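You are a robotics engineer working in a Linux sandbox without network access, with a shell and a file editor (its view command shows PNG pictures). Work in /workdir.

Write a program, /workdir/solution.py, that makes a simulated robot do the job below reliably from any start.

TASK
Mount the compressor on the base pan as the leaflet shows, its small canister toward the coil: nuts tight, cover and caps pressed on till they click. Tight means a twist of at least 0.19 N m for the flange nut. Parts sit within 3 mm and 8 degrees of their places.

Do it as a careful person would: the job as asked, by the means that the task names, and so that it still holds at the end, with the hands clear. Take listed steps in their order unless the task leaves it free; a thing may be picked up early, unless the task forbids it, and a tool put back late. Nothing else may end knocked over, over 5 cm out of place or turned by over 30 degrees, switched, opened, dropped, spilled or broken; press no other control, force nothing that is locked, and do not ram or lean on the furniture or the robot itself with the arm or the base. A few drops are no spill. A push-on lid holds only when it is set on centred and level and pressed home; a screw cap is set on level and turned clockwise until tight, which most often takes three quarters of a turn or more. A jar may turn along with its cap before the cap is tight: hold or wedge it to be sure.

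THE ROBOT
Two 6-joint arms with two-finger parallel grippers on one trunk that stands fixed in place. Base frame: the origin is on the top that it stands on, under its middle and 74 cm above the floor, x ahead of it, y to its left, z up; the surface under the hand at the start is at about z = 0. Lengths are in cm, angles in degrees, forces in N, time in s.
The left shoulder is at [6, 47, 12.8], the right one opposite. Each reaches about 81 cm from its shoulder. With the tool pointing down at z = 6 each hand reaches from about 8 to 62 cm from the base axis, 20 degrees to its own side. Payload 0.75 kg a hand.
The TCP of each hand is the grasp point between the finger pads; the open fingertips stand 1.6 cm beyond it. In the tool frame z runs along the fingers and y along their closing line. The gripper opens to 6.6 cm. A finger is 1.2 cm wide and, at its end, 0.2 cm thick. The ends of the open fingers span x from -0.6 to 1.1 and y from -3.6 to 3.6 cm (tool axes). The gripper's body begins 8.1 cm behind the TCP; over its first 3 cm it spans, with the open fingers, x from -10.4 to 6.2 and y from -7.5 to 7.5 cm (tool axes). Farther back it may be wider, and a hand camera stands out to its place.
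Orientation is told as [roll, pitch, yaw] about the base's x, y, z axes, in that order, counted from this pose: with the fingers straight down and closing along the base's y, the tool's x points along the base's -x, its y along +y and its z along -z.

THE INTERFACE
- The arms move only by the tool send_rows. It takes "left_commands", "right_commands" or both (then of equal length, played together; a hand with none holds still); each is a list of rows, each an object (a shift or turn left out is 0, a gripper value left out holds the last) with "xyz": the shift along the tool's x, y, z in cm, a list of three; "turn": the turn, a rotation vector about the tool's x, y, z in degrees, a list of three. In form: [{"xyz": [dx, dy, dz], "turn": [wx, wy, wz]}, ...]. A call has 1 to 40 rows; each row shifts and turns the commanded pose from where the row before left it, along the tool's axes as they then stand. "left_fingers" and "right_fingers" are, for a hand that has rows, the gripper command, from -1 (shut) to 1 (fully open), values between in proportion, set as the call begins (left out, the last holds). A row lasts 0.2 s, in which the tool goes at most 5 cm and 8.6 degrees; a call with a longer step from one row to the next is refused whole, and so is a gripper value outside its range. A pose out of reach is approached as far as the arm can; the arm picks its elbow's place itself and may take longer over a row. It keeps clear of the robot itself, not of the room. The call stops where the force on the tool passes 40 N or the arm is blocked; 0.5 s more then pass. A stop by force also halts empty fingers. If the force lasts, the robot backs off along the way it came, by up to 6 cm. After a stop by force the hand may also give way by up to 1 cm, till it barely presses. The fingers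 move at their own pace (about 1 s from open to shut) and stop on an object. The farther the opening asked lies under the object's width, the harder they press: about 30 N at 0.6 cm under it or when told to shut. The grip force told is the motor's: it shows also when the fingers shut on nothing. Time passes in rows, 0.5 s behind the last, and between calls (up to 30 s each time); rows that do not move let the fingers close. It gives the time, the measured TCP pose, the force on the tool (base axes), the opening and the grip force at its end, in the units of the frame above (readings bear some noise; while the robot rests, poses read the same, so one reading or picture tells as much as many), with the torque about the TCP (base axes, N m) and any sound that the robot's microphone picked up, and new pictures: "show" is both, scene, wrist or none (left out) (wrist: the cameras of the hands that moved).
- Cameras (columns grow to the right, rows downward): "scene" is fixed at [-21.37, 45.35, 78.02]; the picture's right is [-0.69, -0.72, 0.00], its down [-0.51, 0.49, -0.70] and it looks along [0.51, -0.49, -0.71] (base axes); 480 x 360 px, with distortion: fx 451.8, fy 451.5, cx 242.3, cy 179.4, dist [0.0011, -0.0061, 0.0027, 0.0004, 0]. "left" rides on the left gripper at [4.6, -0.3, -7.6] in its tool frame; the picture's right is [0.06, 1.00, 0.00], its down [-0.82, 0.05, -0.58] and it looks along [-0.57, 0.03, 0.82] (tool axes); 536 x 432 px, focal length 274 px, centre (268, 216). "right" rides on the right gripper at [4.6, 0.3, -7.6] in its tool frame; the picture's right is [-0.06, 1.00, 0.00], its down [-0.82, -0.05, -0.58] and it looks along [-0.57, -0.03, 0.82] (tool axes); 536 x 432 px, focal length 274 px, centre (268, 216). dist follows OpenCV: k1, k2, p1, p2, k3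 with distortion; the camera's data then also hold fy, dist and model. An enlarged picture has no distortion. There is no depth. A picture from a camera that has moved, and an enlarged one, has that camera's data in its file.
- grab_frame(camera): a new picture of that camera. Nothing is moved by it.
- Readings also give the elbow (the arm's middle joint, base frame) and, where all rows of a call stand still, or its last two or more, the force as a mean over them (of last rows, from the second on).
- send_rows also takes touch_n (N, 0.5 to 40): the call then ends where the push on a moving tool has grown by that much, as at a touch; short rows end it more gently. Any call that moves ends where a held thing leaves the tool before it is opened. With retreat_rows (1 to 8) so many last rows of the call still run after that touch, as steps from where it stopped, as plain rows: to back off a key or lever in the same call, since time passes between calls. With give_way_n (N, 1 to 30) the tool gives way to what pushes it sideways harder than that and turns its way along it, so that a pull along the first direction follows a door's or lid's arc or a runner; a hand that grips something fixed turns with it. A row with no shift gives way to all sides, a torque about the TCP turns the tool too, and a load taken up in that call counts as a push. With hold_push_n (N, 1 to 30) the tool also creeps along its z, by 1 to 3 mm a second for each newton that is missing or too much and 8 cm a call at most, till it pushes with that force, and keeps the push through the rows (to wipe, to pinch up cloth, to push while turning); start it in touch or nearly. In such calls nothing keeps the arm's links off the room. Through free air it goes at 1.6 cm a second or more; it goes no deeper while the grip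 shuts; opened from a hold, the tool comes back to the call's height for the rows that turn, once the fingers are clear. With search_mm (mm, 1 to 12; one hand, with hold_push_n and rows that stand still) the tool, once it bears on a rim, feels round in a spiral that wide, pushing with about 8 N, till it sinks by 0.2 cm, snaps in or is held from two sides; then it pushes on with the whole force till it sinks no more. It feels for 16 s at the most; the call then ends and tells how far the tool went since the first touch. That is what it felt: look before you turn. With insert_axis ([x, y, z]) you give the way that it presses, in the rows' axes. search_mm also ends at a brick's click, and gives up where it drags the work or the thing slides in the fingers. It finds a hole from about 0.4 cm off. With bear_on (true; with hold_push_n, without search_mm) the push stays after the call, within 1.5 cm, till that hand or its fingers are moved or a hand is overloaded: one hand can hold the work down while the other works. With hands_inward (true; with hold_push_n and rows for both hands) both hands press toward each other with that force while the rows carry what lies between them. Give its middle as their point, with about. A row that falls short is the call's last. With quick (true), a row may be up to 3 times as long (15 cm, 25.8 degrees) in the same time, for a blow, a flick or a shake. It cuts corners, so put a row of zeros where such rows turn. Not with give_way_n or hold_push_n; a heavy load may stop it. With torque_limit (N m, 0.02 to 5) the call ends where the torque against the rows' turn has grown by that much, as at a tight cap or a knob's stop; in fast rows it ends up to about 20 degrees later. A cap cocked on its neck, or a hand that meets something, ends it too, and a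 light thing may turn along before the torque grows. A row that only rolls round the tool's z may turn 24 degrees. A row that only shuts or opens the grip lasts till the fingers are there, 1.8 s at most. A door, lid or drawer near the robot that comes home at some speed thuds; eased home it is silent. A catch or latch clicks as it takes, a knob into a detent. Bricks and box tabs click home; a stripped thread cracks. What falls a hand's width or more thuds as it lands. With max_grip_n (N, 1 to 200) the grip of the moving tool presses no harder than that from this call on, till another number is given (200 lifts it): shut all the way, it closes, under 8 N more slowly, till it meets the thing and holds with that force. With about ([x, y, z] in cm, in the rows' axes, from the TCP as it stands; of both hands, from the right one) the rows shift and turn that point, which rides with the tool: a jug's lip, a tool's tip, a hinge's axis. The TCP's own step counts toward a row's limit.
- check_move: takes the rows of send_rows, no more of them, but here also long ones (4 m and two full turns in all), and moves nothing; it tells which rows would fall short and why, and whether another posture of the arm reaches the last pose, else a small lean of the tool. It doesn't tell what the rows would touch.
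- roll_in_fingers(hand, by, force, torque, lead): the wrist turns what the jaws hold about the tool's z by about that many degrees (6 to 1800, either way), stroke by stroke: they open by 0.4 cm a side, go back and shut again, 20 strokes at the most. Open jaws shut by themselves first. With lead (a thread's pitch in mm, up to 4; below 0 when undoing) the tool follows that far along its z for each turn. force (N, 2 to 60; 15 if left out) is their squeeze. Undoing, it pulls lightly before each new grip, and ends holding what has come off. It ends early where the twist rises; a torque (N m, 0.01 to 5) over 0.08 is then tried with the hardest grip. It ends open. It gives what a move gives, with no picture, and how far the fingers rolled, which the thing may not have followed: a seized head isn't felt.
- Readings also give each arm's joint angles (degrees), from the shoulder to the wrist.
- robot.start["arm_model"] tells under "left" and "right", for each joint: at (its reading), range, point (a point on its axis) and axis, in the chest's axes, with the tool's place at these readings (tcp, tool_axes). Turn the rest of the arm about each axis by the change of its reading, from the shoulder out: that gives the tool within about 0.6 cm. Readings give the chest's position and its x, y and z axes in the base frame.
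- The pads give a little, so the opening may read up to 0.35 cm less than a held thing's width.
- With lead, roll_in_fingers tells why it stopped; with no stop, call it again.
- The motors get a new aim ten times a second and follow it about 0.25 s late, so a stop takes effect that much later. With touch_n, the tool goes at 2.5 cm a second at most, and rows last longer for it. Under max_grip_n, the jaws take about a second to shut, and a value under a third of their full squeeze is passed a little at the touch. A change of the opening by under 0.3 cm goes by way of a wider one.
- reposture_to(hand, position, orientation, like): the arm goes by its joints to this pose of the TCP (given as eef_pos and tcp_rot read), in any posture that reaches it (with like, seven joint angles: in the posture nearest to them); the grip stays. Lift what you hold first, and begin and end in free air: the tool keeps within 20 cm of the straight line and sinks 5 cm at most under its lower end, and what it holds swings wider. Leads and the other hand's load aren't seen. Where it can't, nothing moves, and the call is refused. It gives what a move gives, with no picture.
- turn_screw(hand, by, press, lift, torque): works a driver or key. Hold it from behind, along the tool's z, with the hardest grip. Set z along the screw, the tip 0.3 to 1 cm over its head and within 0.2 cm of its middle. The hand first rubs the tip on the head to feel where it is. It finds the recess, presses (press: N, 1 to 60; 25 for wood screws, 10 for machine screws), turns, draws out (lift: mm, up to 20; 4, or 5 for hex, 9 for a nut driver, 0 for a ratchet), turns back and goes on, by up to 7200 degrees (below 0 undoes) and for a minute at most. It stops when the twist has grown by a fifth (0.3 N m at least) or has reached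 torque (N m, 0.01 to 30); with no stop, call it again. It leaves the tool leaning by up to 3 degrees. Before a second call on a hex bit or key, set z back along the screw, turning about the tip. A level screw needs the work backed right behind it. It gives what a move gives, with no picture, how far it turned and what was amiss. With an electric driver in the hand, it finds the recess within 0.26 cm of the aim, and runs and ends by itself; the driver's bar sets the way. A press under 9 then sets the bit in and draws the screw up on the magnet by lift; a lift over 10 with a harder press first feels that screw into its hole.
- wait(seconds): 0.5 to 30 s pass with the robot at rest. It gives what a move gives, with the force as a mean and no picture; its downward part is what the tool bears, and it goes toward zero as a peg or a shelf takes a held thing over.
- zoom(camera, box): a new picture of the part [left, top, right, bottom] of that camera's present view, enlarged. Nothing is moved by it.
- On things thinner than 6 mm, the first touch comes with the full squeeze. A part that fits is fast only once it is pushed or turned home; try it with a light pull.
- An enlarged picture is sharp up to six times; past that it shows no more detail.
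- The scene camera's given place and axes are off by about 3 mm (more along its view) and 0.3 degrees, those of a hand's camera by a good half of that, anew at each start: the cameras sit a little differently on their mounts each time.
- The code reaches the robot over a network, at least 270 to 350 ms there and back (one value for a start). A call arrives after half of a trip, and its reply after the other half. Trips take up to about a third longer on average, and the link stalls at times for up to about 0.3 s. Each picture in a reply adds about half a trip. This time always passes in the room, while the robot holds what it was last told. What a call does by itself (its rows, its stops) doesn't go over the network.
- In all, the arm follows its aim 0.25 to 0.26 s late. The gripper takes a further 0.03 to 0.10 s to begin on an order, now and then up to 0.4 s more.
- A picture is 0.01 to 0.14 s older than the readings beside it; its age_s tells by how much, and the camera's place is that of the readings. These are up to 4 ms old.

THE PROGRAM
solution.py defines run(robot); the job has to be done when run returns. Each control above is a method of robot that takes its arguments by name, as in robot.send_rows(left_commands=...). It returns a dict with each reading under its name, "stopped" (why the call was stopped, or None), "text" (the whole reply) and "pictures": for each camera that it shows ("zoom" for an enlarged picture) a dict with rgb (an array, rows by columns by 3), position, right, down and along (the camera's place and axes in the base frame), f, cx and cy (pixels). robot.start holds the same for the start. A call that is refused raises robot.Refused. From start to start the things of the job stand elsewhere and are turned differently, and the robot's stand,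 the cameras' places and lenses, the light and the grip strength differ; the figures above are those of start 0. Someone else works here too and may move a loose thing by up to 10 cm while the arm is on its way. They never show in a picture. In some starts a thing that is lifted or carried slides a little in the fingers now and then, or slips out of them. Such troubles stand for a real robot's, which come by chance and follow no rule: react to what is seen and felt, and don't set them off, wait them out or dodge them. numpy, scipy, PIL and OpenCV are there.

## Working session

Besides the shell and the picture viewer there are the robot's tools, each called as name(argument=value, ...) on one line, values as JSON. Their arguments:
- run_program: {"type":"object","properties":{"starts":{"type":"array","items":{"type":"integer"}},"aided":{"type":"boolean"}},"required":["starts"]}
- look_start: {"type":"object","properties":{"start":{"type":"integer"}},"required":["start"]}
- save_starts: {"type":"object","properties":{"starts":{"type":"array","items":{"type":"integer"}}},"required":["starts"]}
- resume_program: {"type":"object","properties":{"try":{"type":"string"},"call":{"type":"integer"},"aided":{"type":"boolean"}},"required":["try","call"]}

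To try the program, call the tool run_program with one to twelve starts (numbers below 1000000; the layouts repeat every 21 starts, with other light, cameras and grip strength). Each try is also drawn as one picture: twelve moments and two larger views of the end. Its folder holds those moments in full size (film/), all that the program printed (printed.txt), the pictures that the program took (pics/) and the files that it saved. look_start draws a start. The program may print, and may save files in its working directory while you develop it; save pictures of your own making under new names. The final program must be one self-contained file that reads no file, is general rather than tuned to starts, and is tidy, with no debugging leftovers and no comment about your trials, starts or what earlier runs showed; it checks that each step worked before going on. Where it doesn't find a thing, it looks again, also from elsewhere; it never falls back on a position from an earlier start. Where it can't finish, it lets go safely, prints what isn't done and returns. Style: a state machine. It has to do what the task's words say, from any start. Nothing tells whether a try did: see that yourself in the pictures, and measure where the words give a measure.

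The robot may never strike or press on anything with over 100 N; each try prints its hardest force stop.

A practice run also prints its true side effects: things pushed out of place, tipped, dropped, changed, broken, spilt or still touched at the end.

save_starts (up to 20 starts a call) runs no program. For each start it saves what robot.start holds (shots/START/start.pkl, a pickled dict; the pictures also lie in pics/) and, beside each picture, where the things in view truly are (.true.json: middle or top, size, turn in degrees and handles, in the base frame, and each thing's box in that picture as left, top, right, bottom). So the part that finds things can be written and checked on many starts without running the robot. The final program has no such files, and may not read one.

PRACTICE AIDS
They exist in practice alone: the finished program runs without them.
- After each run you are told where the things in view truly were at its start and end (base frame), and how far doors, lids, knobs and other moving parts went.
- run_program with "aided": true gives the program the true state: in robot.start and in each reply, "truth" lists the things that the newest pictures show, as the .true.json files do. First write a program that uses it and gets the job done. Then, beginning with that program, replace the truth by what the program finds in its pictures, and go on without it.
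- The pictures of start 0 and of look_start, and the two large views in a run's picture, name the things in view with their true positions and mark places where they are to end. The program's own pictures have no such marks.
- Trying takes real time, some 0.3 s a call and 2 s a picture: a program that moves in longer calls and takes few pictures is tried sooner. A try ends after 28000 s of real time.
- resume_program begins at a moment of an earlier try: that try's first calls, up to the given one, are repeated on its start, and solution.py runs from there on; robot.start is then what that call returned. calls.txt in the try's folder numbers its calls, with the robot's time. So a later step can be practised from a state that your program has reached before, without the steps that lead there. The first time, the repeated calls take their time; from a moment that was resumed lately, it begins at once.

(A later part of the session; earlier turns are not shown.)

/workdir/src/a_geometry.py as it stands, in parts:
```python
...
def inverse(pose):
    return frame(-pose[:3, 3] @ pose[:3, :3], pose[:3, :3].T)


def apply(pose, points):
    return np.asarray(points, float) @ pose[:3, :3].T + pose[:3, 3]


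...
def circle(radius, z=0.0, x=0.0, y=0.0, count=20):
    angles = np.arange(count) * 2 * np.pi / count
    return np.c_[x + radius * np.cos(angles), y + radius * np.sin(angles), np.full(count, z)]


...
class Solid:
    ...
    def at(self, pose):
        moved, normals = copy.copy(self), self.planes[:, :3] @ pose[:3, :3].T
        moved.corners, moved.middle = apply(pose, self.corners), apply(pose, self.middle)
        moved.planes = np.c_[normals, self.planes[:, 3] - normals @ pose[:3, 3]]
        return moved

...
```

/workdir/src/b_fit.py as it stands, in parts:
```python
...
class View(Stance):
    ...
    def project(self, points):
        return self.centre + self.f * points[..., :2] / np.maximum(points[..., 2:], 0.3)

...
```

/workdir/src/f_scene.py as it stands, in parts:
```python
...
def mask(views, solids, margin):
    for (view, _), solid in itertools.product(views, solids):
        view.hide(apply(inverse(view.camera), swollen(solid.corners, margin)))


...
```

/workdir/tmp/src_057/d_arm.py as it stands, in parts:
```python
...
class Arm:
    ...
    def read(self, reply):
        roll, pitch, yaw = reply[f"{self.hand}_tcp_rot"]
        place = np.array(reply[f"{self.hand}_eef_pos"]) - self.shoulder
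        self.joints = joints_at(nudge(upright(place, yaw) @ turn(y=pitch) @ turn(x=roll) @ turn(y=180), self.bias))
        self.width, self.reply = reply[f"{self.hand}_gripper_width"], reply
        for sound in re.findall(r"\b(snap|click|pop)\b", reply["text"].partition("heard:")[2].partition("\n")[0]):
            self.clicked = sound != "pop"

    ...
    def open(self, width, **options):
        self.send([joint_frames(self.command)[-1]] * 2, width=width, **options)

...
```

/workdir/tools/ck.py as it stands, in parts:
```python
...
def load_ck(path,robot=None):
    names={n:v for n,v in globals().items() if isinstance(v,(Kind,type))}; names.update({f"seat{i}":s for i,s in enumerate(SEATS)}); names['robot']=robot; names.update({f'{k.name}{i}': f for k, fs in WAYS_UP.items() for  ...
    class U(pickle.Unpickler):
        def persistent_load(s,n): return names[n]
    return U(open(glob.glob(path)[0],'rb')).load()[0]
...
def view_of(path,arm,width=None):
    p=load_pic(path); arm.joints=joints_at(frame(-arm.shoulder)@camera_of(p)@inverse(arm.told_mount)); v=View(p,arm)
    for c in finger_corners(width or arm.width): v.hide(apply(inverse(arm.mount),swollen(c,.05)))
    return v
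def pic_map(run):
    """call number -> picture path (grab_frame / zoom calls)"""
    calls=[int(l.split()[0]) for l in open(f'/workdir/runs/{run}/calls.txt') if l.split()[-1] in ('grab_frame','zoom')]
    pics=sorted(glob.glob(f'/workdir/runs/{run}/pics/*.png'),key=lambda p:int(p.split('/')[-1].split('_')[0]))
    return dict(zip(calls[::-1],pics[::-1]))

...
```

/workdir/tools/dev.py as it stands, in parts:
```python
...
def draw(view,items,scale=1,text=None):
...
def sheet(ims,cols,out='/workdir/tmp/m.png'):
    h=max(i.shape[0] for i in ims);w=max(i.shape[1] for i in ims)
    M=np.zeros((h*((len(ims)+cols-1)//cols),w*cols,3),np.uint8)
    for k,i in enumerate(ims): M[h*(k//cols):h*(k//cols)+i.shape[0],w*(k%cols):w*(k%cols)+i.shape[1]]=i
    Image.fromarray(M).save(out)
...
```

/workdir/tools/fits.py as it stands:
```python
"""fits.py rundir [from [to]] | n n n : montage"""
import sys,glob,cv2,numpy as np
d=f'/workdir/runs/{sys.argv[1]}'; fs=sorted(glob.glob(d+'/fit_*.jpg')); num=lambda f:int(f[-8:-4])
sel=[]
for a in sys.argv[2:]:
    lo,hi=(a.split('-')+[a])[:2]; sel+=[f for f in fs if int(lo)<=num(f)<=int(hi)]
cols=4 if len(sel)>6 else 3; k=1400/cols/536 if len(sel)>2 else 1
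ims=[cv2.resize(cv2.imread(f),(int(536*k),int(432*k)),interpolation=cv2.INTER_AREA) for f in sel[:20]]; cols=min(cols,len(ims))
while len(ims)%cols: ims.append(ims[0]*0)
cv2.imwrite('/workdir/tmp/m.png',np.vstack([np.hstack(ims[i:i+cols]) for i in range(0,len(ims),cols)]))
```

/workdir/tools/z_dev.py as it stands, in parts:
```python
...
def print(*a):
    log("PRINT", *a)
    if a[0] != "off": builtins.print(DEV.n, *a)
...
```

run_program(starts=[57,58,59,60,61,63,64,65,66,67,69,70], aided=true)

```text
start 57: the program ran to its end; ended at 2829 s after 1299 calls; force stops 0; side effects: none; picture: runs/058_start57/film.png
truly, at the start (base frame, cm): compressor middle [37.2, 23.6, 6.4], turned -99.0 degrees; rubber grommet middle [31.1, -36.4, 0.8], turned -87.0 degrees; rubber grommet middle [6.5, -31.2, 0.8], turned -8.0 degrees; rubber grommet middle [9.0, -22.8, 0.8], turned 163.0 degrees; overload protector middle [9.8, 3.6, 0.7], turned 69.0 degrees; flange nut middle [10.8, -1.7, 0.5], turned -100.0 degrees; flange nut middle [30.5, -22.3, 0.5], turned 63.0 degrees; flange nut middle [24.4, -25.9, 0.5], turned 33.0 degrees; terminal cover middle [6.1, 28.6, 1.2], turned -139.0 degrees; red pipe cap middle [27.6, 9.5, 0.8], turned -18.0 degrees; blue pipe cap middle [17.2, 27.2, 0.8], turned -129.0 degrees; base pan middle [26.0, -5.0, 3.9], turned -90.0 degrees; leaflet middle [59.7, -6.1, 13.3], turned -86.0 degrees; nut driver middle [28.0, -44.0, 9.3], turned -90.0 degrees
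truly, at the end (base frame, cm): compressor middle [22.2, -5.0, 8.7], turned -83.0 degrees; rubber grommet middle [24.9, 0.5, 1.5], turned 100.0 degrees; rubber grommet middle [16.8, -5.7, 1.5], turned -24.0 degrees; flange nut middle [26.1, -9.5, 3.1], turned -16.0 degrees; flange nut middle [16.9, -5.6, 3.1], turned -80.0 degrees; flange nut middle [24.9, 0.4, 3.1], turned 150.0 degrees; terminal cover middle [22.1, -5.0, 12.7], turned 97.0 degrees; red pipe cap middle [24.6, -4.7, 14.7], turned 83.0 degrees; blue pipe cap middle [27.4, -4.4, 14.7], turned 176.0 degrees; nut driver middle [28.0, -44.0, 9.3], turned -90.0 degrees
264 flange nut, grasp: the part is not under the hand
281 flange nut, approach: the part is not where it was seen
327 flange nut, align: the seat is not where it was seen

start 58: the program ran to its end; ended at 2576 s after 1168 calls; force stops 0; side effects: none; picture: runs/058_start58/film.png
truly, at the start (base frame, cm): compressor middle [25.1, 23.7, 6.4], turned -165.0 degrees; rubber grommet middle [9.4, -26.6, 0.8], turned -178.0 degrees; rubber grommet middle [31.2, -24.5, 0.8], turned 174.0 degrees; rubber grommet middle [31.9, -16.6, 0.8], turned 105.0 degrees; overload protector middle [20.8, 36.5, 0.7], turned 86.0 degrees; flange nut middle [38.5, -28.3, 0.5], turned 104.0 degrees; flange nut middle [26.6, -36.6, 0.5], turned 139.0 degrees; flange nut middle [45.3, -9.3, 0.5], turned -132.0 degrees; terminal cover middle [38.5, 30.0, 1.2], turned 178.0 degrees; blue pipe cap middle [32.7, 36.2, 0.8], turned 105.0 degrees; base pan middle [31.0, 0.0, 3.9], turned -90.0 degrees; leaflet middle [59.6, -3.4, 13.3], turned -93.0 degrees; nut driver middle [33.0, -39.0, 9.3], turned -90.0 degrees
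truly, at the end (base frame, cm): compressor middle [27.7, 0.1, 8.7], turned -85.0 degrees; rubber grommet middle [31.5, -4.6, 1.5], turned 20.0 degrees; rubber grommet middle [22.4, -0.2, 1.5], turned 3.0 degrees; flange nut middle [30.7, 5.5, 3.1], turned -78.0 degrees; flange nut middle [22.4, -0.3, 3.1], turned -163.0 degrees; flange nut middle [31.5, -4.6, 3.1], turned -123.0 degrees; terminal cover middle [27.6, 0.1, 12.7], turned 95.0 degrees; red pipe cap middle [30.1, 0.3, 14.7], turned 3.0 degrees; blue pipe cap middle [32.9, 0.6, 14.7], turned 69.0 degrees; nut driver middle [33.0, -39.0, 9.3], turned -90.0 degrees

start 59: the program ran to its end; ended at 2805 s after 1348 calls; force stops 0; side effects: none; picture: runs/058_start59/film.png
truly, at the start (base frame, cm): compressor middle [24.0, 24.8, 6.4], turned -61.0 degrees; rubber grommet middle [46.0, -6.4, 0.8], turned 8.0 degrees; rubber grommet middle [42.0, -19.4, 0.8], turned -174.0 degrees; rubber grommet middle [34.6, -17.4, 0.8], turned -68.0 degrees; overload protector middle [47.7, 20.9, 0.7], turned 168.0 degrees; flange nut middle [13.6, -2.8, 0.5], turned 13.0 degrees; flange nut middle [13.3, -7.8, 0.5], turned 104.0 degrees; flange nut middle [12.8, -32.0, 0.5], turned -91.0 degrees; terminal cover middle [44.9, 33.5, 1.2], turned -140.0 degrees; red pipe cap middle [38.3, 42.4, 0.8], turned 150.0 degrees; blue pipe cap middle [21.4, 45.6, 0.8], turned 161.0 degrees; nut driver middle [33.0, -39.0, 9.3], turned -90.0 degrees
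truly, at the end (base frame, cm): compressor middle [27.7, -0.5, 8.7], turned -87.0 degrees; rubber grommet middle [22.4, -0.7, 1.5], turned -169.0 degrees; rubber grommet middle [30.9, 4.8, 1.5], turned 100.0 degrees; flange nut middle [31.3, -5.3, 3.1], turned -9.0 degrees; flange nut middle [30.8, 4.8, 3.1], turned 120.0 degrees; flange nut middle [22.4, -0.7, 3.1], turned 15.0 degrees; terminal cover middle [27.6, -0.5, 12.7], turned 93.0 degrees; red pipe cap middle [30.1, -0.3, 14.7], turned 91.0 degrees; blue pipe cap middle [32.9, -0.2, 14.7], turned 13.0 degrees; nut driver middle [33.0, -39.0, 9.3], turned -90.0 degrees
104 grommet, grasp: the part is not under the hand
118 grommet, approach: the part is not where it was seen
891 flange nut, insert: the nut has come down beside the middle of its stud

start 60: the program ran to its end; ended at 3195 s after 1433 calls; force stops 0; side effects: none; picture: runs/058_start60/film.png
truly, at the start (base frame, cm): compressor middle [29.5, 12.6, 6.4], turned 108.0 degrees; rubber grommet middle [17.4, -8.5, 0.8], turned 7.0 degrees; rubber grommet middle [30.8, -26.6, 0.8], turned -84.0 degrees; rubber grommet middle [28.4, -47.6, 0.8], turned 97.0 degrees; overload protector middle [30.1, 30.7, 0.7], turned 82.0 degrees; flange nut middle [45.8, -23.0, 0.5], turned 106.0 degrees; flange nut middle [5.4, -25.1, 0.5], turned 11.0 degrees; flange nut middle [44.5, -40.8, 0.5], turned -166.0 degrees; terminal cover middle [10.7, 13.1, 1.2], turned 103.0 degrees; red pipe cap middle [40.9, 21.9, 0.8], turned 11.0 degrees; blue pipe cap middle [9.6, -8.4, 0.8], turned 111.0 degrees; base pan middle [31.0, -10.0, 3.9], turned -90.0 degrees; nut driver middle [33.0, -49.0, 9.3], turned -90.0 degrees; leaflet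 middle [64.6, -6.8, 13.3], turned -93.0 degrees
truly, at the end (base frame, cm): compressor middle [27.6, -10.3, 8.7], turned -91.0 degrees; rubber grommet middle [22.2, -10.4, 1.5], turned 5.0 degrees; rubber grommet middle [30.9, -15.3, 1.5], turned 157.0 degrees; flange nut middle [30.9, -15.4, 3.1], turned 36.0 degrees; flange nut middle [22.2, -10.3, 3.1], turned -164.0 degrees; flange nut middle [30.9, -5.3, 3.1], turned -65.0 degrees; terminal cover middle [27.4, -10.3, 12.7], turned 89.0 degrees; red pipe cap middle [30.0, -10.3, 14.7], turned 160.0 degrees; blue pipe cap middle [32.7, -10.4, 14.7], turned -132.0 degrees; nut driver middle [33.0, -49.0, 9.3], turned -90.0 degrees; base pan middle [30.0, -10.3, 3.9], turned -90.0 degrees
55 grommet, approach: the part is not where it was seen
280 compressor, align: the seat is not where it was seen
579 flange nut, straddle: the nut does not show on its stud

start 61: the program ran to its end; ended at 2747 s after 1211 calls; force stops 0; side effects: none; picture: runs/058_start61/film.png
truly, at the start (base frame, cm): compressor middle [39.8, 20.3, 6.4], turned -88.0 degrees; rubber grommet middle [32.5, -33.9, 0.8], turned -112.0 degrees; rubber grommet middle [38.6, -25.2, 0.8], turned -123.0 degrees; rubber grommet middle [15.3, -20.3, 0.8], turned -144.0 degrees; overload protector middle [32.8, 43.9, 0.7], turned 6.0 degrees; flange nut middle [35.7, -29.7, 0.5], turned 10.0 degrees; flange nut middle [47.7, -1.1, 0.5], turned -141.0 degrees; flange nut middle [17.6, -9.5, 0.5], turned 70.0 degrees; terminal cover middle [28.1, 26.5, 1.2], turned -86.0 degrees; red pipe cap middle [43.5, 34.7, 0.8], turned 1.0 degrees; blue pipe cap middle [4.2, 11.1, 0.8], turned 92.0 degrees; base pan middle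 [31.0, 0.0, 3.9], turned -90.0 degrees; leaflet middle [63.0, -8.3, 13.3], turned -84.0 degrees; nut driver middle [33.0, -39.0, 9.3], turned -90.0 degrees
truly, at the end (base frame, cm): compressor middle [27.0, -0.3, 8.7], turned -85.0 degrees; rubber grommet middle [21.8, -0.7, 1.5], turned -3.0 degrees; flange nut middle [21.8, -0.7, 3.1], turned 125.0 degrees; flange nut middle [30.9, -5.0, 3.1], turned -139.0 degrees; flange nut middle [30.0, 5.0, 3.1], turned -15.0 degrees; terminal cover middle [26.9, -0.3, 12.7], turned 95.0 degrees; red pipe cap middle [29.4, 0.0, 14.7], turned -38.0 degrees; blue pipe cap middle [32.1, 0.2, 14.7], turned -116.0 degrees; nut driver middle [33.0, -39.0, 9.3], turned -90.0 degrees
207 compressor, approach: the part is not where it was seen

start 63: the program ran to its end; ended at 1471 s after 578 calls; force stops 0; side effects: none; picture: runs/058_start63/film.png
truly, at the start (base frame, cm): compressor middle [38.5, 27.5, 6.4], turned 152.0 degrees; rubber grommet middle [27.0, -42.8, 0.8], turned 110.0 degrees; rubber grommet middle [17.5, -2.9, 0.8], turned -34.0 degrees; rubber grommet middle [18.1, -37.2, 0.8], turned -156.0 degrees; overload protector middle [5.7, 9.2, 0.7], turned -12.0 degrees; flange nut middle [31.7, -24.2, 0.5], turned -59.0 degrees; flange nut middle [47.3, -3.6, 0.5], turned -6.0 degrees; flange nut middle [45.1, -10.4, 0.5], turned -61.0 degrees; terminal cover middle [16.1, 5.2, 1.2], turned 95.0 degrees; red pipe cap middle [22.9, 19.3, 0.8], turned -128.0 degrees; blue pipe cap middle [23.7, 32.9, 0.8], turned 119.0 degrees; base pan middle [31.0, 0.0, 3.9], turned -90.0 degrees; leaflet middle [63.0, -9.7, 13.3], turned -82.0 degrees; nut driver middle [33.0, -39.0,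 9.3], turned -90.0 degrees
truly, at the end (base frame, cm): compressor middle [38.5, 27.5, 6.4], turned 152.0 degrees; rubber grommet middle [23.2, 0.0, 1.5], turned -142.0 degrees; rubber grommet middle [31.9, 5.1, 1.5], turned -36.0 degrees; rubber grommet middle [15.4, -43.2, 0.8], turned -147.0 degrees; overload protector middle [5.7, 9.2, 0.7], turned -12.0 degrees; flange nut middle [31.7, -24.2, 0.5], turned -59.0 degrees; flange nut middle [47.3, -3.6, 0.5], turned -6.0 degrees; flange nut middle [45.1, -10.4, 0.5], turned -61.0 degrees; terminal cover middle [16.1, 5.2, 1.2], turned 95.0 degrees; red pipe cap middle [22.9, 19.3, 0.8], turned -128.0 degrees; blue pipe cap middle [23.7, 32.9, 0.8], turned 119.0 degrees; nut driver middle [33.0, -39.0, 9.3], turned -90.0 degrees; base pan middle [31.0, 0.0, 3.9], turned -90.0 degrees
108 grommet, approach: the part is not where it was seen
198 grommet, approach: the part is not where it was seen
238 grommet, approach: the part is not where it was seen
278 grommet, approach: the part is not where it was seen
316 grommet, approach: the part is not where it was seen
372 grommet, approach: the part is not where it was seen
412 grommet, approach: the part is not where it was seen
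463 grommet, approach: no hand has the reach and the room for it
466 grommet, choose: no hand has the reach and the room for it
505 grommet, approach: the part is not where it was seen
545 grommet, approach: the part is not where it was seen
575 grommet, approach: no hand has the reach and the room for it
578 grommet, choose: no hand has the reach and the room for it

start 64: the program ran to its end; ended at 2591 s after 1212 calls; force stops 0; side effects: none; picture: runs/058_start64/film.png
truly, at the start (base frame, cm): compressor middle [29.8, 25.1, 6.4], turned -49.0 degrees; rubber grommet middle [30.0, -28.4, 0.8], turned 36.0 degrees; rubber grommet middle [8.8, -3.0, 0.8], turned -43.0 degrees; rubber grommet middle [16.6, -24.7, 0.8], turned -34.0 degrees; overload protector middle [36.3, 38.0, 0.7], turned -98.0 degrees; flange nut middle [14.5, -15.2, 0.5], turned -160.0 degrees; flange nut middle [13.8, -33.0, 0.5], turned 160.0 degrees; flange nut middle [37.8, -21.7, 0.5], turned 175.0 degrees; terminal cover middle [45.6, 28.0, 1.2], turned 99.0 degrees; red pipe cap middle [47.2, 10.7, 0.8], turned -160.0 degrees; blue pipe cap middle [44.8, 36.4, 0.8], turned -168.0 degrees; base pan middle [31.0, 0.0, 3.9], turned -90.0 degrees; leaflet middle [64.1, -7.9, 13.3], turned -84.0 degrees; nut driver middle [33.0, -39.0, 9.3], turned -90.0 degrees
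truly, at the end (base frame, cm): compressor middle [27.5, 0.2, 8.7], turned -87.0 degrees; rubber grommet middle [30.5, 5.5, 1.5], turned -154.0 degrees; rubber grommet middle [22.1, 0.0, 1.5], turned 133.0 degrees; flange nut middle [30.6, 5.5, 3.1], turned 168.0 degrees; flange nut middle [22.2, 0.0, 3.1], turned -53.0 degrees; terminal cover middle [27.3, 0.2, 12.7], turned 94.0 degrees; red pipe cap middle [29.9, 0.3, 14.7], turned -145.0 degrees; blue pipe cap middle [32.6, 0.5, 14.7], turned 112.0 degrees; nut driver middle [33.0, -39.0, 9.3], turned -90.0 degrees
76 grommet, insert: the part does not go onto its seat

start 65: the program ran to its end; ended at 2657 s after 1160 calls; force stops 0; side effects: none; picture: runs/058_start65/film.png
truly, at the start (base frame, cm): compressor middle [36.4, 20.9, 6.4], turned 74.0 degrees; rubber grommet middle [42.0, -32.3, 0.8], turned 38.0 degrees; rubber grommet middle [11.6, -25.7, 0.8], turned -96.0 degrees; rubber grommet middle [27.6, -42.6, 0.8], turned -72.0 degrees; overload protector middle [19.4, 25.2, 0.7], turned 57.0 degrees; flange nut middle [29.2, -23.2, 0.5], turned 132.0 degrees; flange nut middle [11.9, -30.7, 0.5], turned 172.0 degrees; terminal cover middle [47.4, 36.0, 1.2], turned 101.0 degrees; red pipe cap middle [24.6, 33.2, 0.8], turned 116.0 degrees; blue pipe cap middle [28.6, 31.7, 0.8], turned 125.0 degrees; base pan middle [31.0, -5.0, 3.9], turned -90.0 degrees; leaflet middle [60.9, 4.0, 13.3], turned -97.0 degrees; nut driver middle [33.0, -44.0, 9.3], turned -90.0 degrees
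truly, at the end (base frame, cm): compressor middle [27.9, -4.9, 8.7], turned -84.0 degrees; rubber grommet middle [30.7, 0.6, 1.5], turned -136.0 degrees; rubber grommet middle [22.5, -5.4, 1.5], turned 151.0 degrees; rubber grommet middle [31.7, -9.5, 1.5], turned -6.0 degrees; flange nut middle [30.7, 0.5, 3.1], turned -76.0 degrees; flange nut middle [31.7, -9.5, 3.1], turned -70.0 degrees; flange nut middle [22.5, -5.4, 3.1], turned -94.0 degrees; terminal cover middle [27.7, -4.9, 12.7], turned -85.0 degrees; red pipe cap middle [30.3, -4.6, 14.7], turned 17.0 degrees; blue pipe cap middle [33.0, -4.3, 14.7], turned -22.0 degrees; nut driver middle [33.0, -44.0, 9.3], turned -90.0 degrees

start 66: the program ran to its end; ended at 2884 s after 1279 calls; force stops 0; side effects: none; picture: runs/058_start66/film.png
truly, at the start (base frame, cm): compressor middle [20.4, 23.8, 6.4], turned 97.0 degrees; rubber grommet middle [16.4, -32.5, 0.8], turned -172.0 degrees; rubber grommet middle [44.6, -12.1, 0.8], turned -30.0 degrees; rubber grommet middle [17.1, -9.6, 0.8], turned 117.0 degrees; overload protector middle [40.1, 32.9, 0.7], turned -71.0 degrees; flange nut middle [43.1, -23.8, 0.5], turned 12.0 degrees; flange nut middle [45.0, -28.7, 0.5], turned 14.0 degrees; terminal cover middle [35.3, 24.4, 1.2], turned -175.0 degrees; red pipe cap middle [41.8, 20.0, 0.8], turned 161.0 degrees; blue pipe cap middle [20.2, 44.4, 0.8], turned 82.0 degrees; nut driver middle [33.0, -39.0, 9.3], turned -90.0 degrees; base pan middle [31.0, 0.0, 3.9], turned -90.0 degrees
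truly, at the end (base frame, cm): compressor middle [27.5, -0.4, 8.7], turned -87.0 degrees; rubber grommet middle [30.6, 4.8, 1.5], turned -4.0 degrees; rubber grommet middle [31.1, -5.3, 1.5], turned 169.0 degrees; rubber grommet middle [22.1, -0.6, 1.5], turned -62.0 degrees; flange nut middle [30.6, 4.8, 3.1], turned -31.0 degrees; flange nut middle [31.1, -5.2, 3.1], turned 162.0 degrees; flange nut middle [22.1, -0.6, 3.1], turned 81.0 degrees; terminal cover middle [27.4, -0.5, 12.7], turned 94.0 degrees; red pipe cap middle [29.9, -0.3, 14.7], turned 102.0 degrees; blue pipe cap middle [32.7, -0.2, 14.7], turned -77.0 degrees; nut driver middle [33.0, -39.0, 9.3], turned -90.0 degrees
130 grommet, insert: the part does not go onto its seat

start 67: the program ran to its end; ended at 2606 s after 1200 calls; force stops 0; side effects: none; picture: runs/058_start67/film.png
truly, at the start (base frame, cm): compressor middle [36.2, 26.4, 6.4], turned 84.0 degrees; rubber grommet middle [21.3, 11.4, 0.8], turned -49.0 degrees; rubber grommet middle [8.1, -34.4, 0.8], turned -170.0 degrees; rubber grommet middle [11.3, -17.4, 0.8], turned -27.0 degrees; overload protector middle [19.3, 36.5, 0.7], turned -118.0 degrees; flange nut middle [37.6, -26.4, 0.5], turned 165.0 degrees; flange nut middle [14.7, -32.0, 0.5], turned 27.0 degrees; flange nut middle [38.5, -30.9, 0.5], turned 0.0 degrees; terminal cover middle [33.0, 44.4, 1.2], turned 51.0 degrees; red pipe cap middle [9.8, 5.3, 0.8], turned 11.0 degrees; blue pipe cap middle [23.1, 17.3, 0.8], turned 155.0 degrees; base pan middle [26.0, -5.0, 3.9], turned -90.0 degrees; leaflet middle [53.6, -9.3, 13.3], turned -92.0 degrees; nut driver middle [28.0, -44.0, 9.3], turned -90.0 degrees
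truly, at the end (base frame, cm): compressor middle [22.8, -4.8, 8.7], turned -88.0 degrees; rubber grommet middle [25.9, 0.4, 1.5], turned 29.0 degrees; rubber grommet middle [17.5, -5.1, 1.5], turned -47.0 degrees; rubber grommet middle [26.5, -9.7, 1.5], turned 140.0 degrees; flange nut middle [26.0, 0.4, 3.1], turned 59.0 degrees; flange nut middle [26.5, -9.7, 3.1], turned -97.0 degrees; flange nut middle [17.5, -5.1, 3.1], turned -35.0 degrees; terminal cover middle [22.7, -4.8, 12.7], turned -89.0 degrees; red pipe cap middle [25.3, -4.7, 14.7], turned 12.0 degrees; blue pipe cap middle [28.0, -4.6, 14.7], turned 109.0 degrees; nut driver middle [28.0, -44.0, 9.3], turned -90.0 degrees
105 grommet, grasp: the part is not under the hand
122 grommet, approach: the part is not where it was seen
339 flange nut, insert: the part does not go onto its seat

start 69: the program ran to its end; ended at 2731 s after 1235 calls; force stops 0; side effects: none; picture: runs/058_start69/film.png
truly, at the start (base frame, cm): compressor middle [7.8, 21.1, 6.4], turned -83.0 degrees; rubber grommet middle [48.0, -13.9, 0.8], turned 43.0 degrees; rubber grommet middle [35.2, -27.2, 0.8], turned 25.0 degrees; rubber grommet middle [44.4, -21.7, 0.8], turned 128.0 degrees; overload protector middle [54.9, 21.0, 0.7], turned -128.0 degrees; flange nut middle [20.9, -25.0, 0.5], turned -93.0 degrees; flange nut middle [16.2, -26.5, 0.5], turned 38.0 degrees; flange nut middle [26.5, -46.7, 0.5], turned 10.0 degrees; terminal cover middle [30.1, 25.8, 1.2], turned 13.0 degrees; red pipe cap middle [41.9, 15.0, 0.8], turned -160.0 degrees; blue pipe cap middle [47.9, 17.2, 0.8], turned -57.0 degrees; base pan middle [31.0, -10.0, 3.9], turned -90.0 degrees; leaflet middle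 [66.1, -10.1, 13.3], turned -88.0 degrees; nut driver middle [33.0, -49.0, 9.3], turned -90.0 degrees
truly, at the end (base frame, cm): compressor middle [27.8, -10.7, 8.7], turned -89.0 degrees; rubber grommet middle [22.5, -10.8, 1.5], turned 90.0 degrees; rubber grommet middle [31.1, -5.6, 1.5], turned -33.0 degrees; rubber grommet middle [31.4, -15.6, 1.5], turned -29.0 degrees; flange nut middle [22.5, -10.8, 3.1], turned 131.0 degrees; flange nut middle [31.1, -5.5, 3.1], turned 91.0 degrees; flange nut middle [31.4, -15.6, 3.1], turned 145.0 degrees; terminal cover middle [27.7, -10.7, 12.7], turned -89.0 degrees; red pipe cap middle [30.2, -10.6, 14.7], turned 155.0 degrees; blue pipe cap middle [33.0, -10.6, 14.7], turned 32.0 degrees; nut driver middle [33.0, -49.0, 9.3], turned -90.0 degrees
255 compressor, insert: the part does not go onto its seat

start 70: the program ran to its end; ended at 3059 s after 1361 calls; force stops 0; side effects: none; picture: runs/058_start70/film.png
truly, at the start (base frame, cm): compressor middle [34.0, 35.9, 6.4], turned 154.0 degrees; rubber grommet middle [8.2, -9.3, 0.8], turned -128.0 degrees; rubber grommet middle [40.0, -33.6, 0.8], turned -145.0 degrees; rubber grommet middle [8.3, -34.9, 0.8], turned 126.0 degrees; overload protector middle [39.6, 19.1, 0.7], turned 58.0 degrees; flange nut middle [8.3, -21.7, 0.5], turned -46.0 degrees; flange nut middle [37.9, -21.5, 0.5], turned -72.0 degrees; flange nut middle [36.1, -42.5, 0.5], turned 8.0 degrees; terminal cover middle [13.5, 18.9, 1.2], turned -127.0 degrees; red pipe cap middle [33.3, 11.0, 0.8], turned 142.0 degrees; blue pipe cap middle [30.0, 15.9, 0.8], turned -69.0 degrees; base pan middle [26.0, -5.0, 3.9], turned -90.0 degrees; leaflet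 middle [57.5, -3.5, 13.3], turned -86.0 degrees; nut driver middle [28.0, -44.0, 9.3], turned -90.0 degrees
truly, at the end (base frame, cm): compressor middle [22.9, -4.7, 8.7], turned -88.0 degrees; rubber grommet middle [17.5, -5.0, 1.5], turned -124.0 degrees; rubber grommet middle [26.0, 0.4, 1.5], turned 38.0 degrees; flange nut middle [26.5, -9.6, 3.1], turned 173.0 degrees; flange nut middle [17.6, -5.0, 3.1], turned -160.0 degrees; flange nut middle [26.1, 0.4, 3.1], turned 95.0 degrees; terminal cover middle [22.7, -4.7, 12.7], turned -89.0 degrees; red pipe cap middle [25.3, -4.7, 14.7], turned 172.0 degrees; blue pipe cap middle [28.0, -4.6, 14.7], turned -86.0 degrees; nut driver middle [28.0, -44.0, 9.3], turned -90.0 degrees
223 compressor, carry: the part has slipped out of the fingers
```

```bash
cd /workdir; W=170 tools/lgu 058_start63 85 470 | grep -vE 'STATE (choose|carry|align|insert|release|recover)|lower|landmark' | awk 'NR<=12 || !/fit/ || NR%3==0' | head -60; python3 tools/fits.py 058_start63 186-190 226-230 266-270 304-308 360-364 400-404 445-463
```

```text
[91] push [0. 0. 0.] at [32.1 7.06 0.7 ] F [-2.3, 3.3, -1.8] lead [-0.01 -0.01 0.05 -0.13 -0.21 -0.06]
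[93] STATE check grommet left w3.82
[95] fit grommet q0.91 s0.92 at[32.05 7.07 0.67] yaw0.4 tilt0.4 truth[31.9, 5.1, 1.5] yaw-36.0 tilt0 err[0.14 1.97 -0.03]
[95] STATE approach grommet left w3.82 cost1.5 stroke0.0 lean20 to seat1
[102] fit grommet q0.02 s1.00 at[19.6 -35.76 0.01] yaw0.1 tilt0.1 truth[15.4, -43.2, 0.8] yaw-147.0 tilt0 err[4.2 7.44 0.01]
[105] fit grommet q0.02 s1.00 at[18.9 -35.98 0.03] yaw0.0 tilt0.1 truth[15.4, -43.2, 0.8] yaw-147.0 tilt0 err[3.5 7.22 0.03]
[108] fit grommet q0.01 s1.00 at[18.63 -36.18 -0.02] yaw-0.0 tilt0.1 truth[15.4, -43.2, 0.8] yaw-147.0 tilt0 err[3.23 7.02 -0.02]
[108] PRINT grommet, approach: the part is not where it was seen
[111] STATE approach grommet right w6.6 cost1.5 stroke0.0 lean10 to seat1
[116] fit grommet q0.81 s1.00 at[27.41 -41.69 0.34] yaw-0.1 tilt0.2 truth[27.0, -42.8, 0.8] yaw110.0 tilt0 err[0.41 1.12 0.34]
[116] STATE grasp grommet right w6.61 cost1.4 stroke0.0 lean10 to seat1
[120] fit grommet q0.87 s1.00 at[27.41 -41.56 0.08] yaw-0.0 tilt0.3 truth[27.0, -42.8, 0.8] yaw110.0 tilt0 err[0.41 1.24 0.08]
[139] fit grommet q0.81 s0.75 at[26.48 1.84 4.73] yaw105.0 tilt0.7 truth[26.7, 0.0, 5.3] yaw-144.0 tilt2 err[-0.21 1.84 0.23]
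[159] push [0. 0. 0.] at [23.05 1.87 0.95] F [-1.6, -4.4, -0.5] lead [0.04 -0.02 0.04 -0.08 -0.09 0.05]
[161] STATE check grommet right w3.72
[163] fit grommet q0.82 s0.90 at[23.13 1.86 0.94] yaw105.5 tilt0.8 truth[23.2, 0.0, 1.5] yaw-142.0 tilt0 err[-0.08 1.86 0.24]
[163] STATE search grommet right w3.72
[183] STATE approach grommet right w6.59 cost5.6 stroke0.0 lean36 to seat2
[189] fit grommet q0.24 s0.19 at[33.53 -37.62 0.13] yaw0.1 tilt3.8 truth[15.4, -43.2, 0.8] yaw-147.0 tilt0 err[18.18 5.59 0.13]
[198] fit grommet q0.72 s0.17 at[33.17 -36.8 0.03] yaw0.1 tilt0.0 truth[15.4, -43.2, 0.8] yaw-147.0 tilt0 err[17.77 6.4 0.03]
[198] PRINT grommet, approach: the part is not where it was seen
[201] STATE search grommet right w6.62
[221] STATE approach grommet left w6.6 cost3.3 stroke0.0 lean36 to seat2
[235] fit grommet q0.00 s0.00 at[33.85 -37.84 0.08] yaw0.0 tilt0.0 truth[15.4, -43.2, 0.8] yaw-147.0 tilt0 err[18.45 5.36 0.08]
[238] PRINT grommet, approach: the part is not where it was seen
[241] STATE search grommet right w6.59
[261] STATE approach grommet left w6.6 cost0.9 stroke0.0 lean10 to seat2
[272] fit grommet q0.13 s1.00 at[21.35 -63.89 0.03] yaw-0.2 tilt0.2 truth[15.4, -43.2, 0.8] yaw-147.0 tilt0 err[5.95 -20.69 0.03]
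[278] PRINT grommet, approach: the part is not where it was seen
[281] STATE search grommet right w6.62
[300] STATE approach grommet left w6.6 cost1.0 stroke0.0 lean-0 to seat2
[307] fit grommet q0.15 s1.00 at[24.08 -64.35 0.12] yaw-0.2 tilt0.5 truth[15.4, -43.2, 0.8] yaw-147.0 tilt0 err[8.68 -21.16 0.12]
[316] fit grommet q0.12 s1.00 at[24.32 -64.66 0.21] yaw-0.2 tilt0.4 truth[15.4, -43.2, 0.8] yaw-147.0 tilt0 err[8.91 -21.47 0.21]
[316] PRINT grommet, approach: the part is not where it was seen
[319] STATE search grommet right w6.6
[338] STATE search grommet left w6.6
[358] STATE approach grommet right w6.6 cost2.2 stroke0.0 lean10 to seat2
[366] fit grommet q0.13 s0.53 at[16.73 5.19 0.2 ] yaw-0.0 tilt0.8 truth[23.2, 0.0, 1.5] yaw-142.0 tilt0 err[-6.46 5.19 -0.5 ]
[372] PRINT grommet, approach: the part is not where it was seen
[375] STATE search grommet right w6.61
[395] STATE approach grommet left w6.6 cost3.3 stroke0.0 lean36 to seat2
[403] fit grommet q0.19 s0.95 at[33.74 -35.22 0.18] yaw0.0 tilt0.7 truth[15.4, -43.2, 0.8] yaw-147.0 tilt0 err[18.35 7.98 0.18]
[412] fit grommet q0.46 s0.18 at[33.5 -37.72 0.08] yaw-0.0 tilt0.7 truth[15.4, -43.2, 0.8] yaw-147.0 tilt0 err[18.1 5.48 0.08]
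[412] PRINT grommet, approach: the part is not where it was seen
[415] STATE search grommet right w6.6
[435] STATE search grommet left w6.6
[455] STATE approach grommet right w6.6 cost2.0 stroke0.0 lean-0 to seat2
[463] fit grommet q0.58 s0.27 at[15.73 5.48 -0.11] yaw-0.1 tilt6.3 truth[23.2, 0.0, 1.5] yaw-142.0 tilt0 err[-7.45 5.56 -0.82]
[463] PRINT grommet, approach: no hand has the reach and the room for it
[466] PRINT grommet, choose: no hand has the reach and the room for it
[469] STATE search grommet right w6.59
```

View /workdir/tmp/m.png

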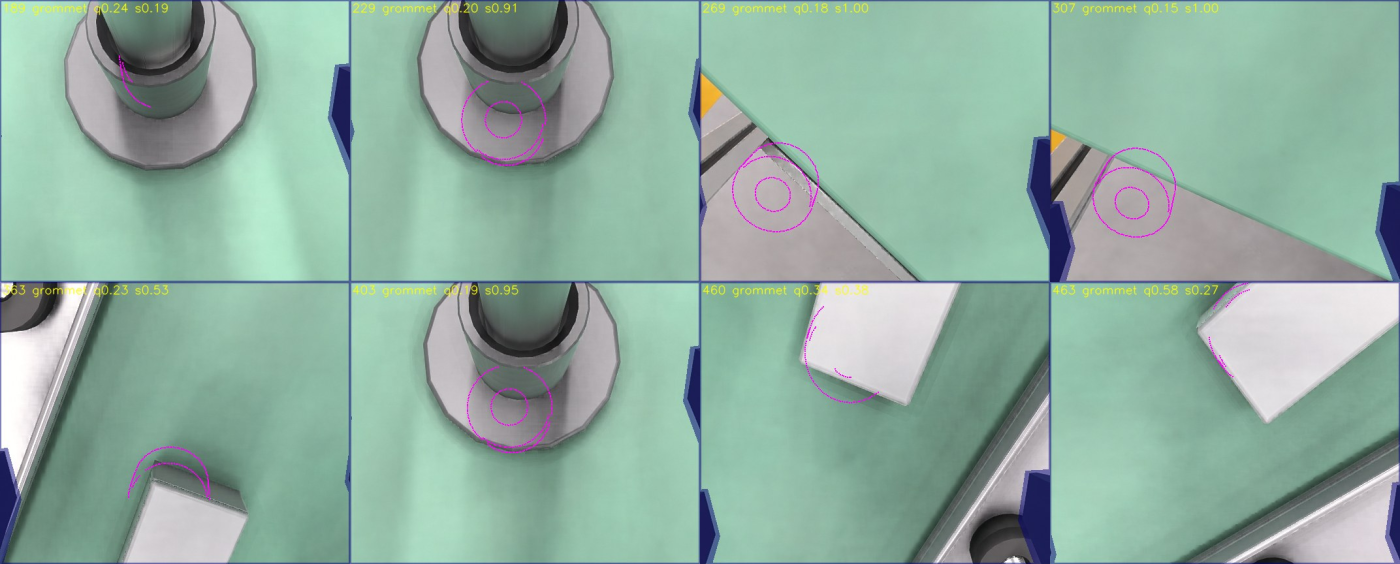

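```bash
cd /workdir && cat > tmp/s1.py <<'E'
exec(open('/workdir/tools/ck.py').read())
R='058_start63'; pm=pic_map(R)
job=load_ck(f'runs/{R}/ck_0183_choose.pkl'); arm=job.arms[1]
ims=[]
for lo,hi in ((163,183),(241,261),(319,338)):
  for c in sorted(pm):
    if lo<c<=hi and 'right' in pm[c]:
        v=view_of(pm[c],arm,6.6); P=apply(inverse(v.camera),(15.7,-42.3,.8)); u=v.project(P)
        if P[2]>3 and 0<u[0]<536 and 0<u[1]<432:
            raw=v.rgb.astype(np.uint8)
            mask([(v,0)],job.scene.fixtures,0.3); im=draw(v,[],1,str(c)); cv2.circle(im,tuple(u.astype(int)),14,(255,0,255),1); ims+=[im]
sheet(ims[:6],3); print(len(ims))
E
python3 tmp/s1.py
```

```text
1
```

View /workdir/tmp/m.png

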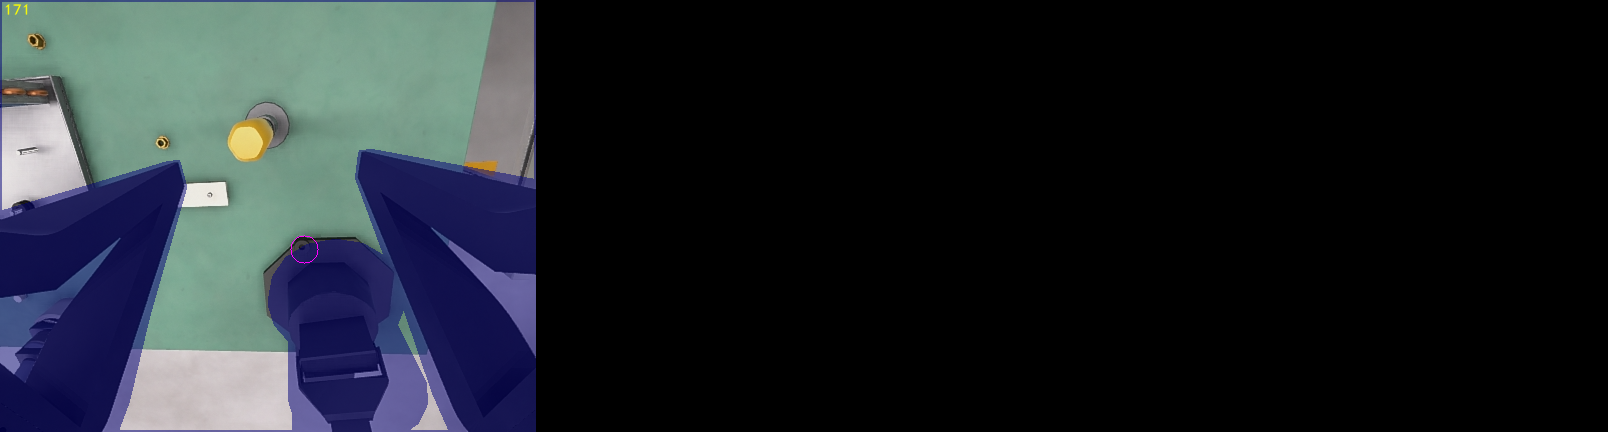

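```bash
cd /workdir && cat > tmp/s1.py <<'E'
exec(open('/workdir/tools/ck.py').read())
R='058_start63'; pm=pic_map(R)
job=load_ck(f'runs/{R}/ck_0183_choose.pkl')
ims=[]
for c in sorted(pm):
    if 100<c and 'zoom' not in pm[c]:
        arm=job.arms['right' in pm[c]]
        v=view_of(pm[c],arm,6.6); P=apply(inverse(v.camera),(15.9,-42.1,.8)); u=v.project(P)
        if P[2]>3 and 0<u[0]<536 and 0<u[1]<432 and v.at(v.clear,u):
            im=cv2.resize(cv2.getRectSubPix(v.rgb.astype(np.uint8),(130,130),tuple(u)),(390,390),interpolation=cv2.INTER_CUBIC); cv2.putText(im,f'{c} {arm.hand} {np.linalg.norm(P):.0f}',(3,18),0,.6,(255,255,0)); ims+=[im]
sheet(ims[:8],4); print(len(ims))
E
python3 tmp/s1.py
```

```text
18
```

View /workdir/tmp/m.png

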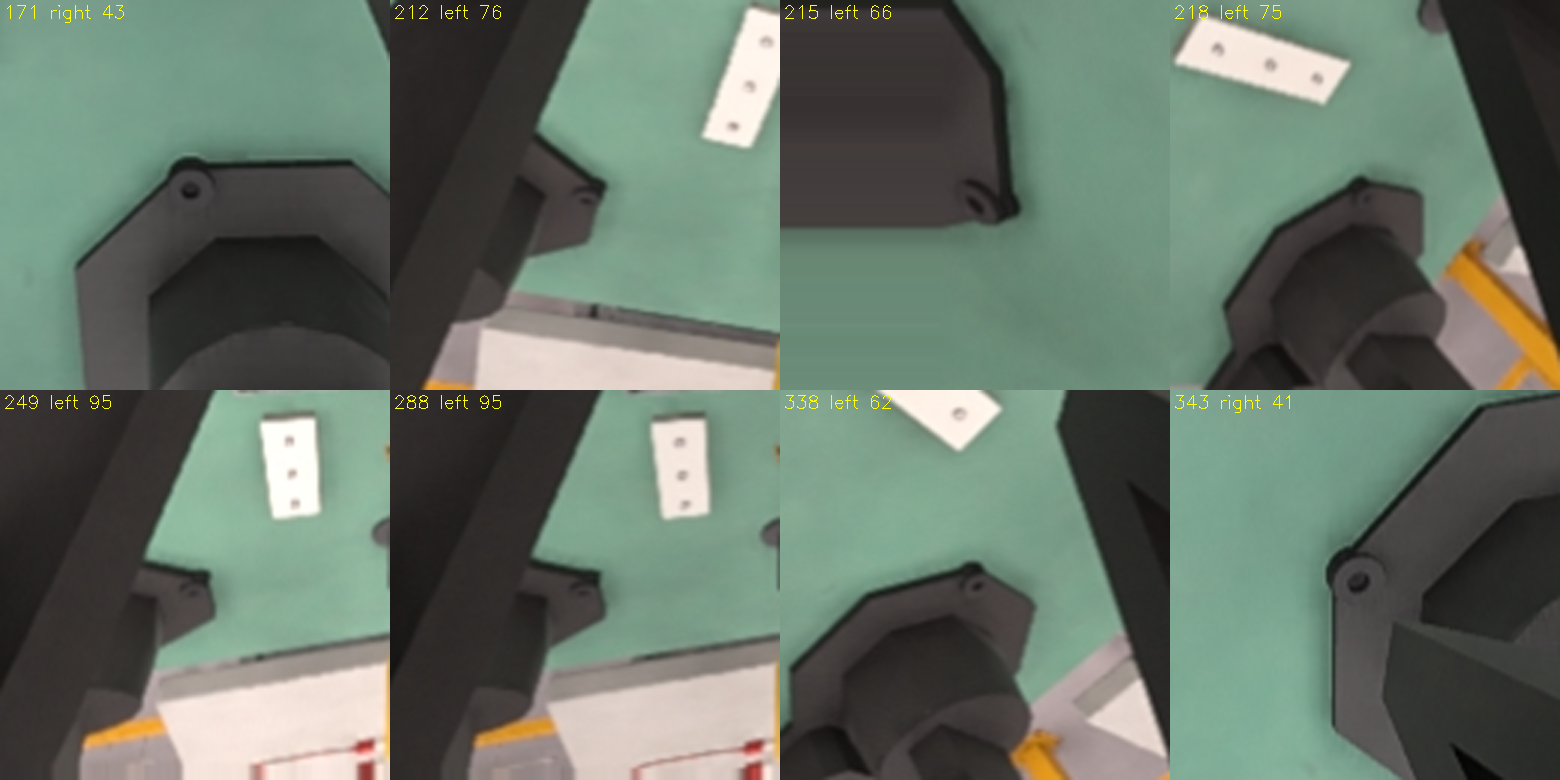

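```bash
cd /workdir && W=150 tools/lgu 058_start57 306 335; echo; W=150 tools/lgu 058_start60 258 290; echo; W=150 tools/lgu 058_start60 568 592; python3 - <<'E'
import glob,cv2,numpy as np
fs=[]
for r,lo,hi,n in (('058_start57',309,333,6),('058_start60',262,286,6),('058_start60',570,590,4)):
    fs+=[f for f in sorted(glob.glob(f'runs/{r}/fit_*.jpg')) if lo<=int(f[-8:-4])<=hi][:n]
ims=[cv2.resize(cv2.imread(f),(350,282),interpolation=cv2.INTER_AREA) for f in fs]
while len(ims)%4: ims.append(ims[0]*0)
cv2.imwrite('tmp/m.png',np.vstack([np.hstack(ims[i:i+4]) for i in range(0,len(ims),4)]))
E
```

```text
[308] fit flange nut q0.65 s0.68 at[24.75 -25.23 -0.17] yaw39.9 tilt1.5 truth[24.4, -25.9, 0.5] yaw33.0 tilt0 err[0.36 0.67 -0.17]
[308] STATE carry flange nut right w1.34
[311] fit flange nut q0.67 s0.68 at[24.84 -25.1 2.33] yaw39.7 tilt1.7 truth[24.5, -25.8, 3.0] yaw32.0 tilt0 err[0.35 0.69 -0.17]
[313] STATE align flange nut right w1.21
[315] fit landmark q0.93 s1.00 at[26.13 -4.04 0.2 ] yaw0.9 tilt0.0 
[317] fit flange nut q0.82 s0.60 at[25.64 1.94 5.02] yaw158.3 tilt10.6 truth[25.6, 0.9, 5.7] yaw129.0 tilt11 err[0.05 0.95 -0.18]
[320] fit landmark q0.00 s0.00 at[26.12 -4.07 0.17] yaw0.9 tilt0.0 
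[323] fit landmark q0.33 s0.35 at[26.33 -4.86 0.24] yaw-0.3 tilt1.1 
[327] fit compressor q0.64 s0.62 at[24.16 -4.08 2.3 ] yaw0.4 tilt0.2 truth[23.6, -5.0, 8.7] yaw-90.0 tilt0 err[0.56 0.9 0. ]
[327] PRINT flange nut, align: the seat is not where it was seen
[327] STATE recover flange nut right w1.21
[328] STATE carry flange nut right w1.21
[331] fit flange nut q0.81 s0.60 at[24.66 -7. 22.31] yaw131.4 tilt30.7 truth[24.4, -8.2, 22.9] yaw101.0 tilt31 err[0.17 0.96 -0.16]
[332] STATE align flange nut right w1.21
[334] fit landmark q0.89 s0.70 at[26.08 -4.11 0.14] yaw0.5 tilt0.1 

[259] fit landmark q0.76 s0.25 at[30.58 -11.4 0.09] yaw-0.3 tilt0.2 
[262] fit landmark q0.62 s0.25 at[30.54 -11.45 0.18] yaw-0.3 tilt0.2 
[264] fit compressor q0.84 s0.83 at[25.88 -12.79 6.2 ] yaw30.6 tilt8.6 truth[26.3, -10.7, 12.6] yaw-59.0 tilt8 err[-0.03 -1.22 -0.07]
[267] fit landmark q0.81 s0.20 at[30.59 -11.4 0.1 ] yaw-0.3 tilt0.2 
[270] fit landmark q0.73 s0.05 at[30.62 -11.25 0.33] yaw-0.3 tilt0.2 
[273] fit landmark q0.98 s0.05 at[30.44 -11.53 0.04] yaw-0.3 tilt0.2 
[276] fit landmark q0.00 s0.00 at[30.39 -12. 1.25] yaw-8.0 tilt4.8 
[280] fit base pan q0.97 s0.36 at[30.42 -11.54 -0.03] yaw-0.2 tilt0.4 truth[31.0, -10.0, 3.9] yaw-90.0 tilt0 err[-0.58 -1.52 -0.03]
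[280] PRINT compressor, align: the seat is not where it was seen
[280] STATE recover compressor right w5.51
[281] STATE carry compressor right w5.51
[284] fit compressor q0.84 s0.83 at[29.18 -13.14 15.45] yaw26.2 tilt18.9 truth[28.1, -13.6, 21.3] yaw-61.0 tilt19 err[-0.07 -1.27 0.2 ]
[285] STATE align compressor right w5.51
[287] fit landmark q0.79 s0.52 at[30.56 -11.45 0.33] yaw-0.2 tilt0.2 
[289] fit compressor q0.80 s0.84 at[28.58 -7.98 4.74] yaw-0.3 tilt0.5 truth[28.6, -6.5, 11.2] yaw-90.0 tilt0 err[-0.03 -1.42 -0.06]
[289] STATE insert compressor right w5.51

[574] fit flange nut q0.31 s1.00 at[31.06 -6.34 2.18] yaw-87.9 tilt0.1 truth[31.4, -4.9, 3.1] yaw-63.0 tilt0 err[-0.34 -1.44 -0.42]
[576] fit flange nut q0.36 s0.88 at[29.67 -6.56 3.35] yaw-31.9 tilt1.1 truth[31.4, -4.9, 3.1] yaw-63.0 tilt0 err[-1.74 -1.65 0.75]
[579] fit flange nut q0.85 s1.00 at[29.1 -6.45 2.54] yaw-32.6 tilt2.3 truth[31.4, -4.9, 3.1] yaw-63.0 tilt0 err[-2.29 -1.56 -0.06]
[579] PRINT flange nut, straddle: the nut does not show on its stud
[579] STATE recover flange nut left w2.81
[582] STATE choose flange nut left w4.0
[582] STATE straddle flange nut left w4.0
[586] fit flange nut q0.85 s1.00 at[30.12 -6.28 2.51] yaw-33.2 tilt1.9 truth[31.4, -4.9, 3.1] yaw-63.0 tilt0 err[-1.27 -1.39 -0.09]
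[590] lower 3 miss [0. -0.03 -0.04] lead [-0.33 0.81 0.35 -0.11 -0.22 0.31]
[590] STATE tighten flange nut left w2.79 cost15.1 stroke20 lean20 to seat4
[592] fit flange nut q0.84 s1.00 at[30.12 -6.28 2.59] yaw24.5 tilt0.0 truth[31.4, -4.9, 3.1] yaw-63.0 tilt0 err[-1.28 -1.38 -0.01]
```

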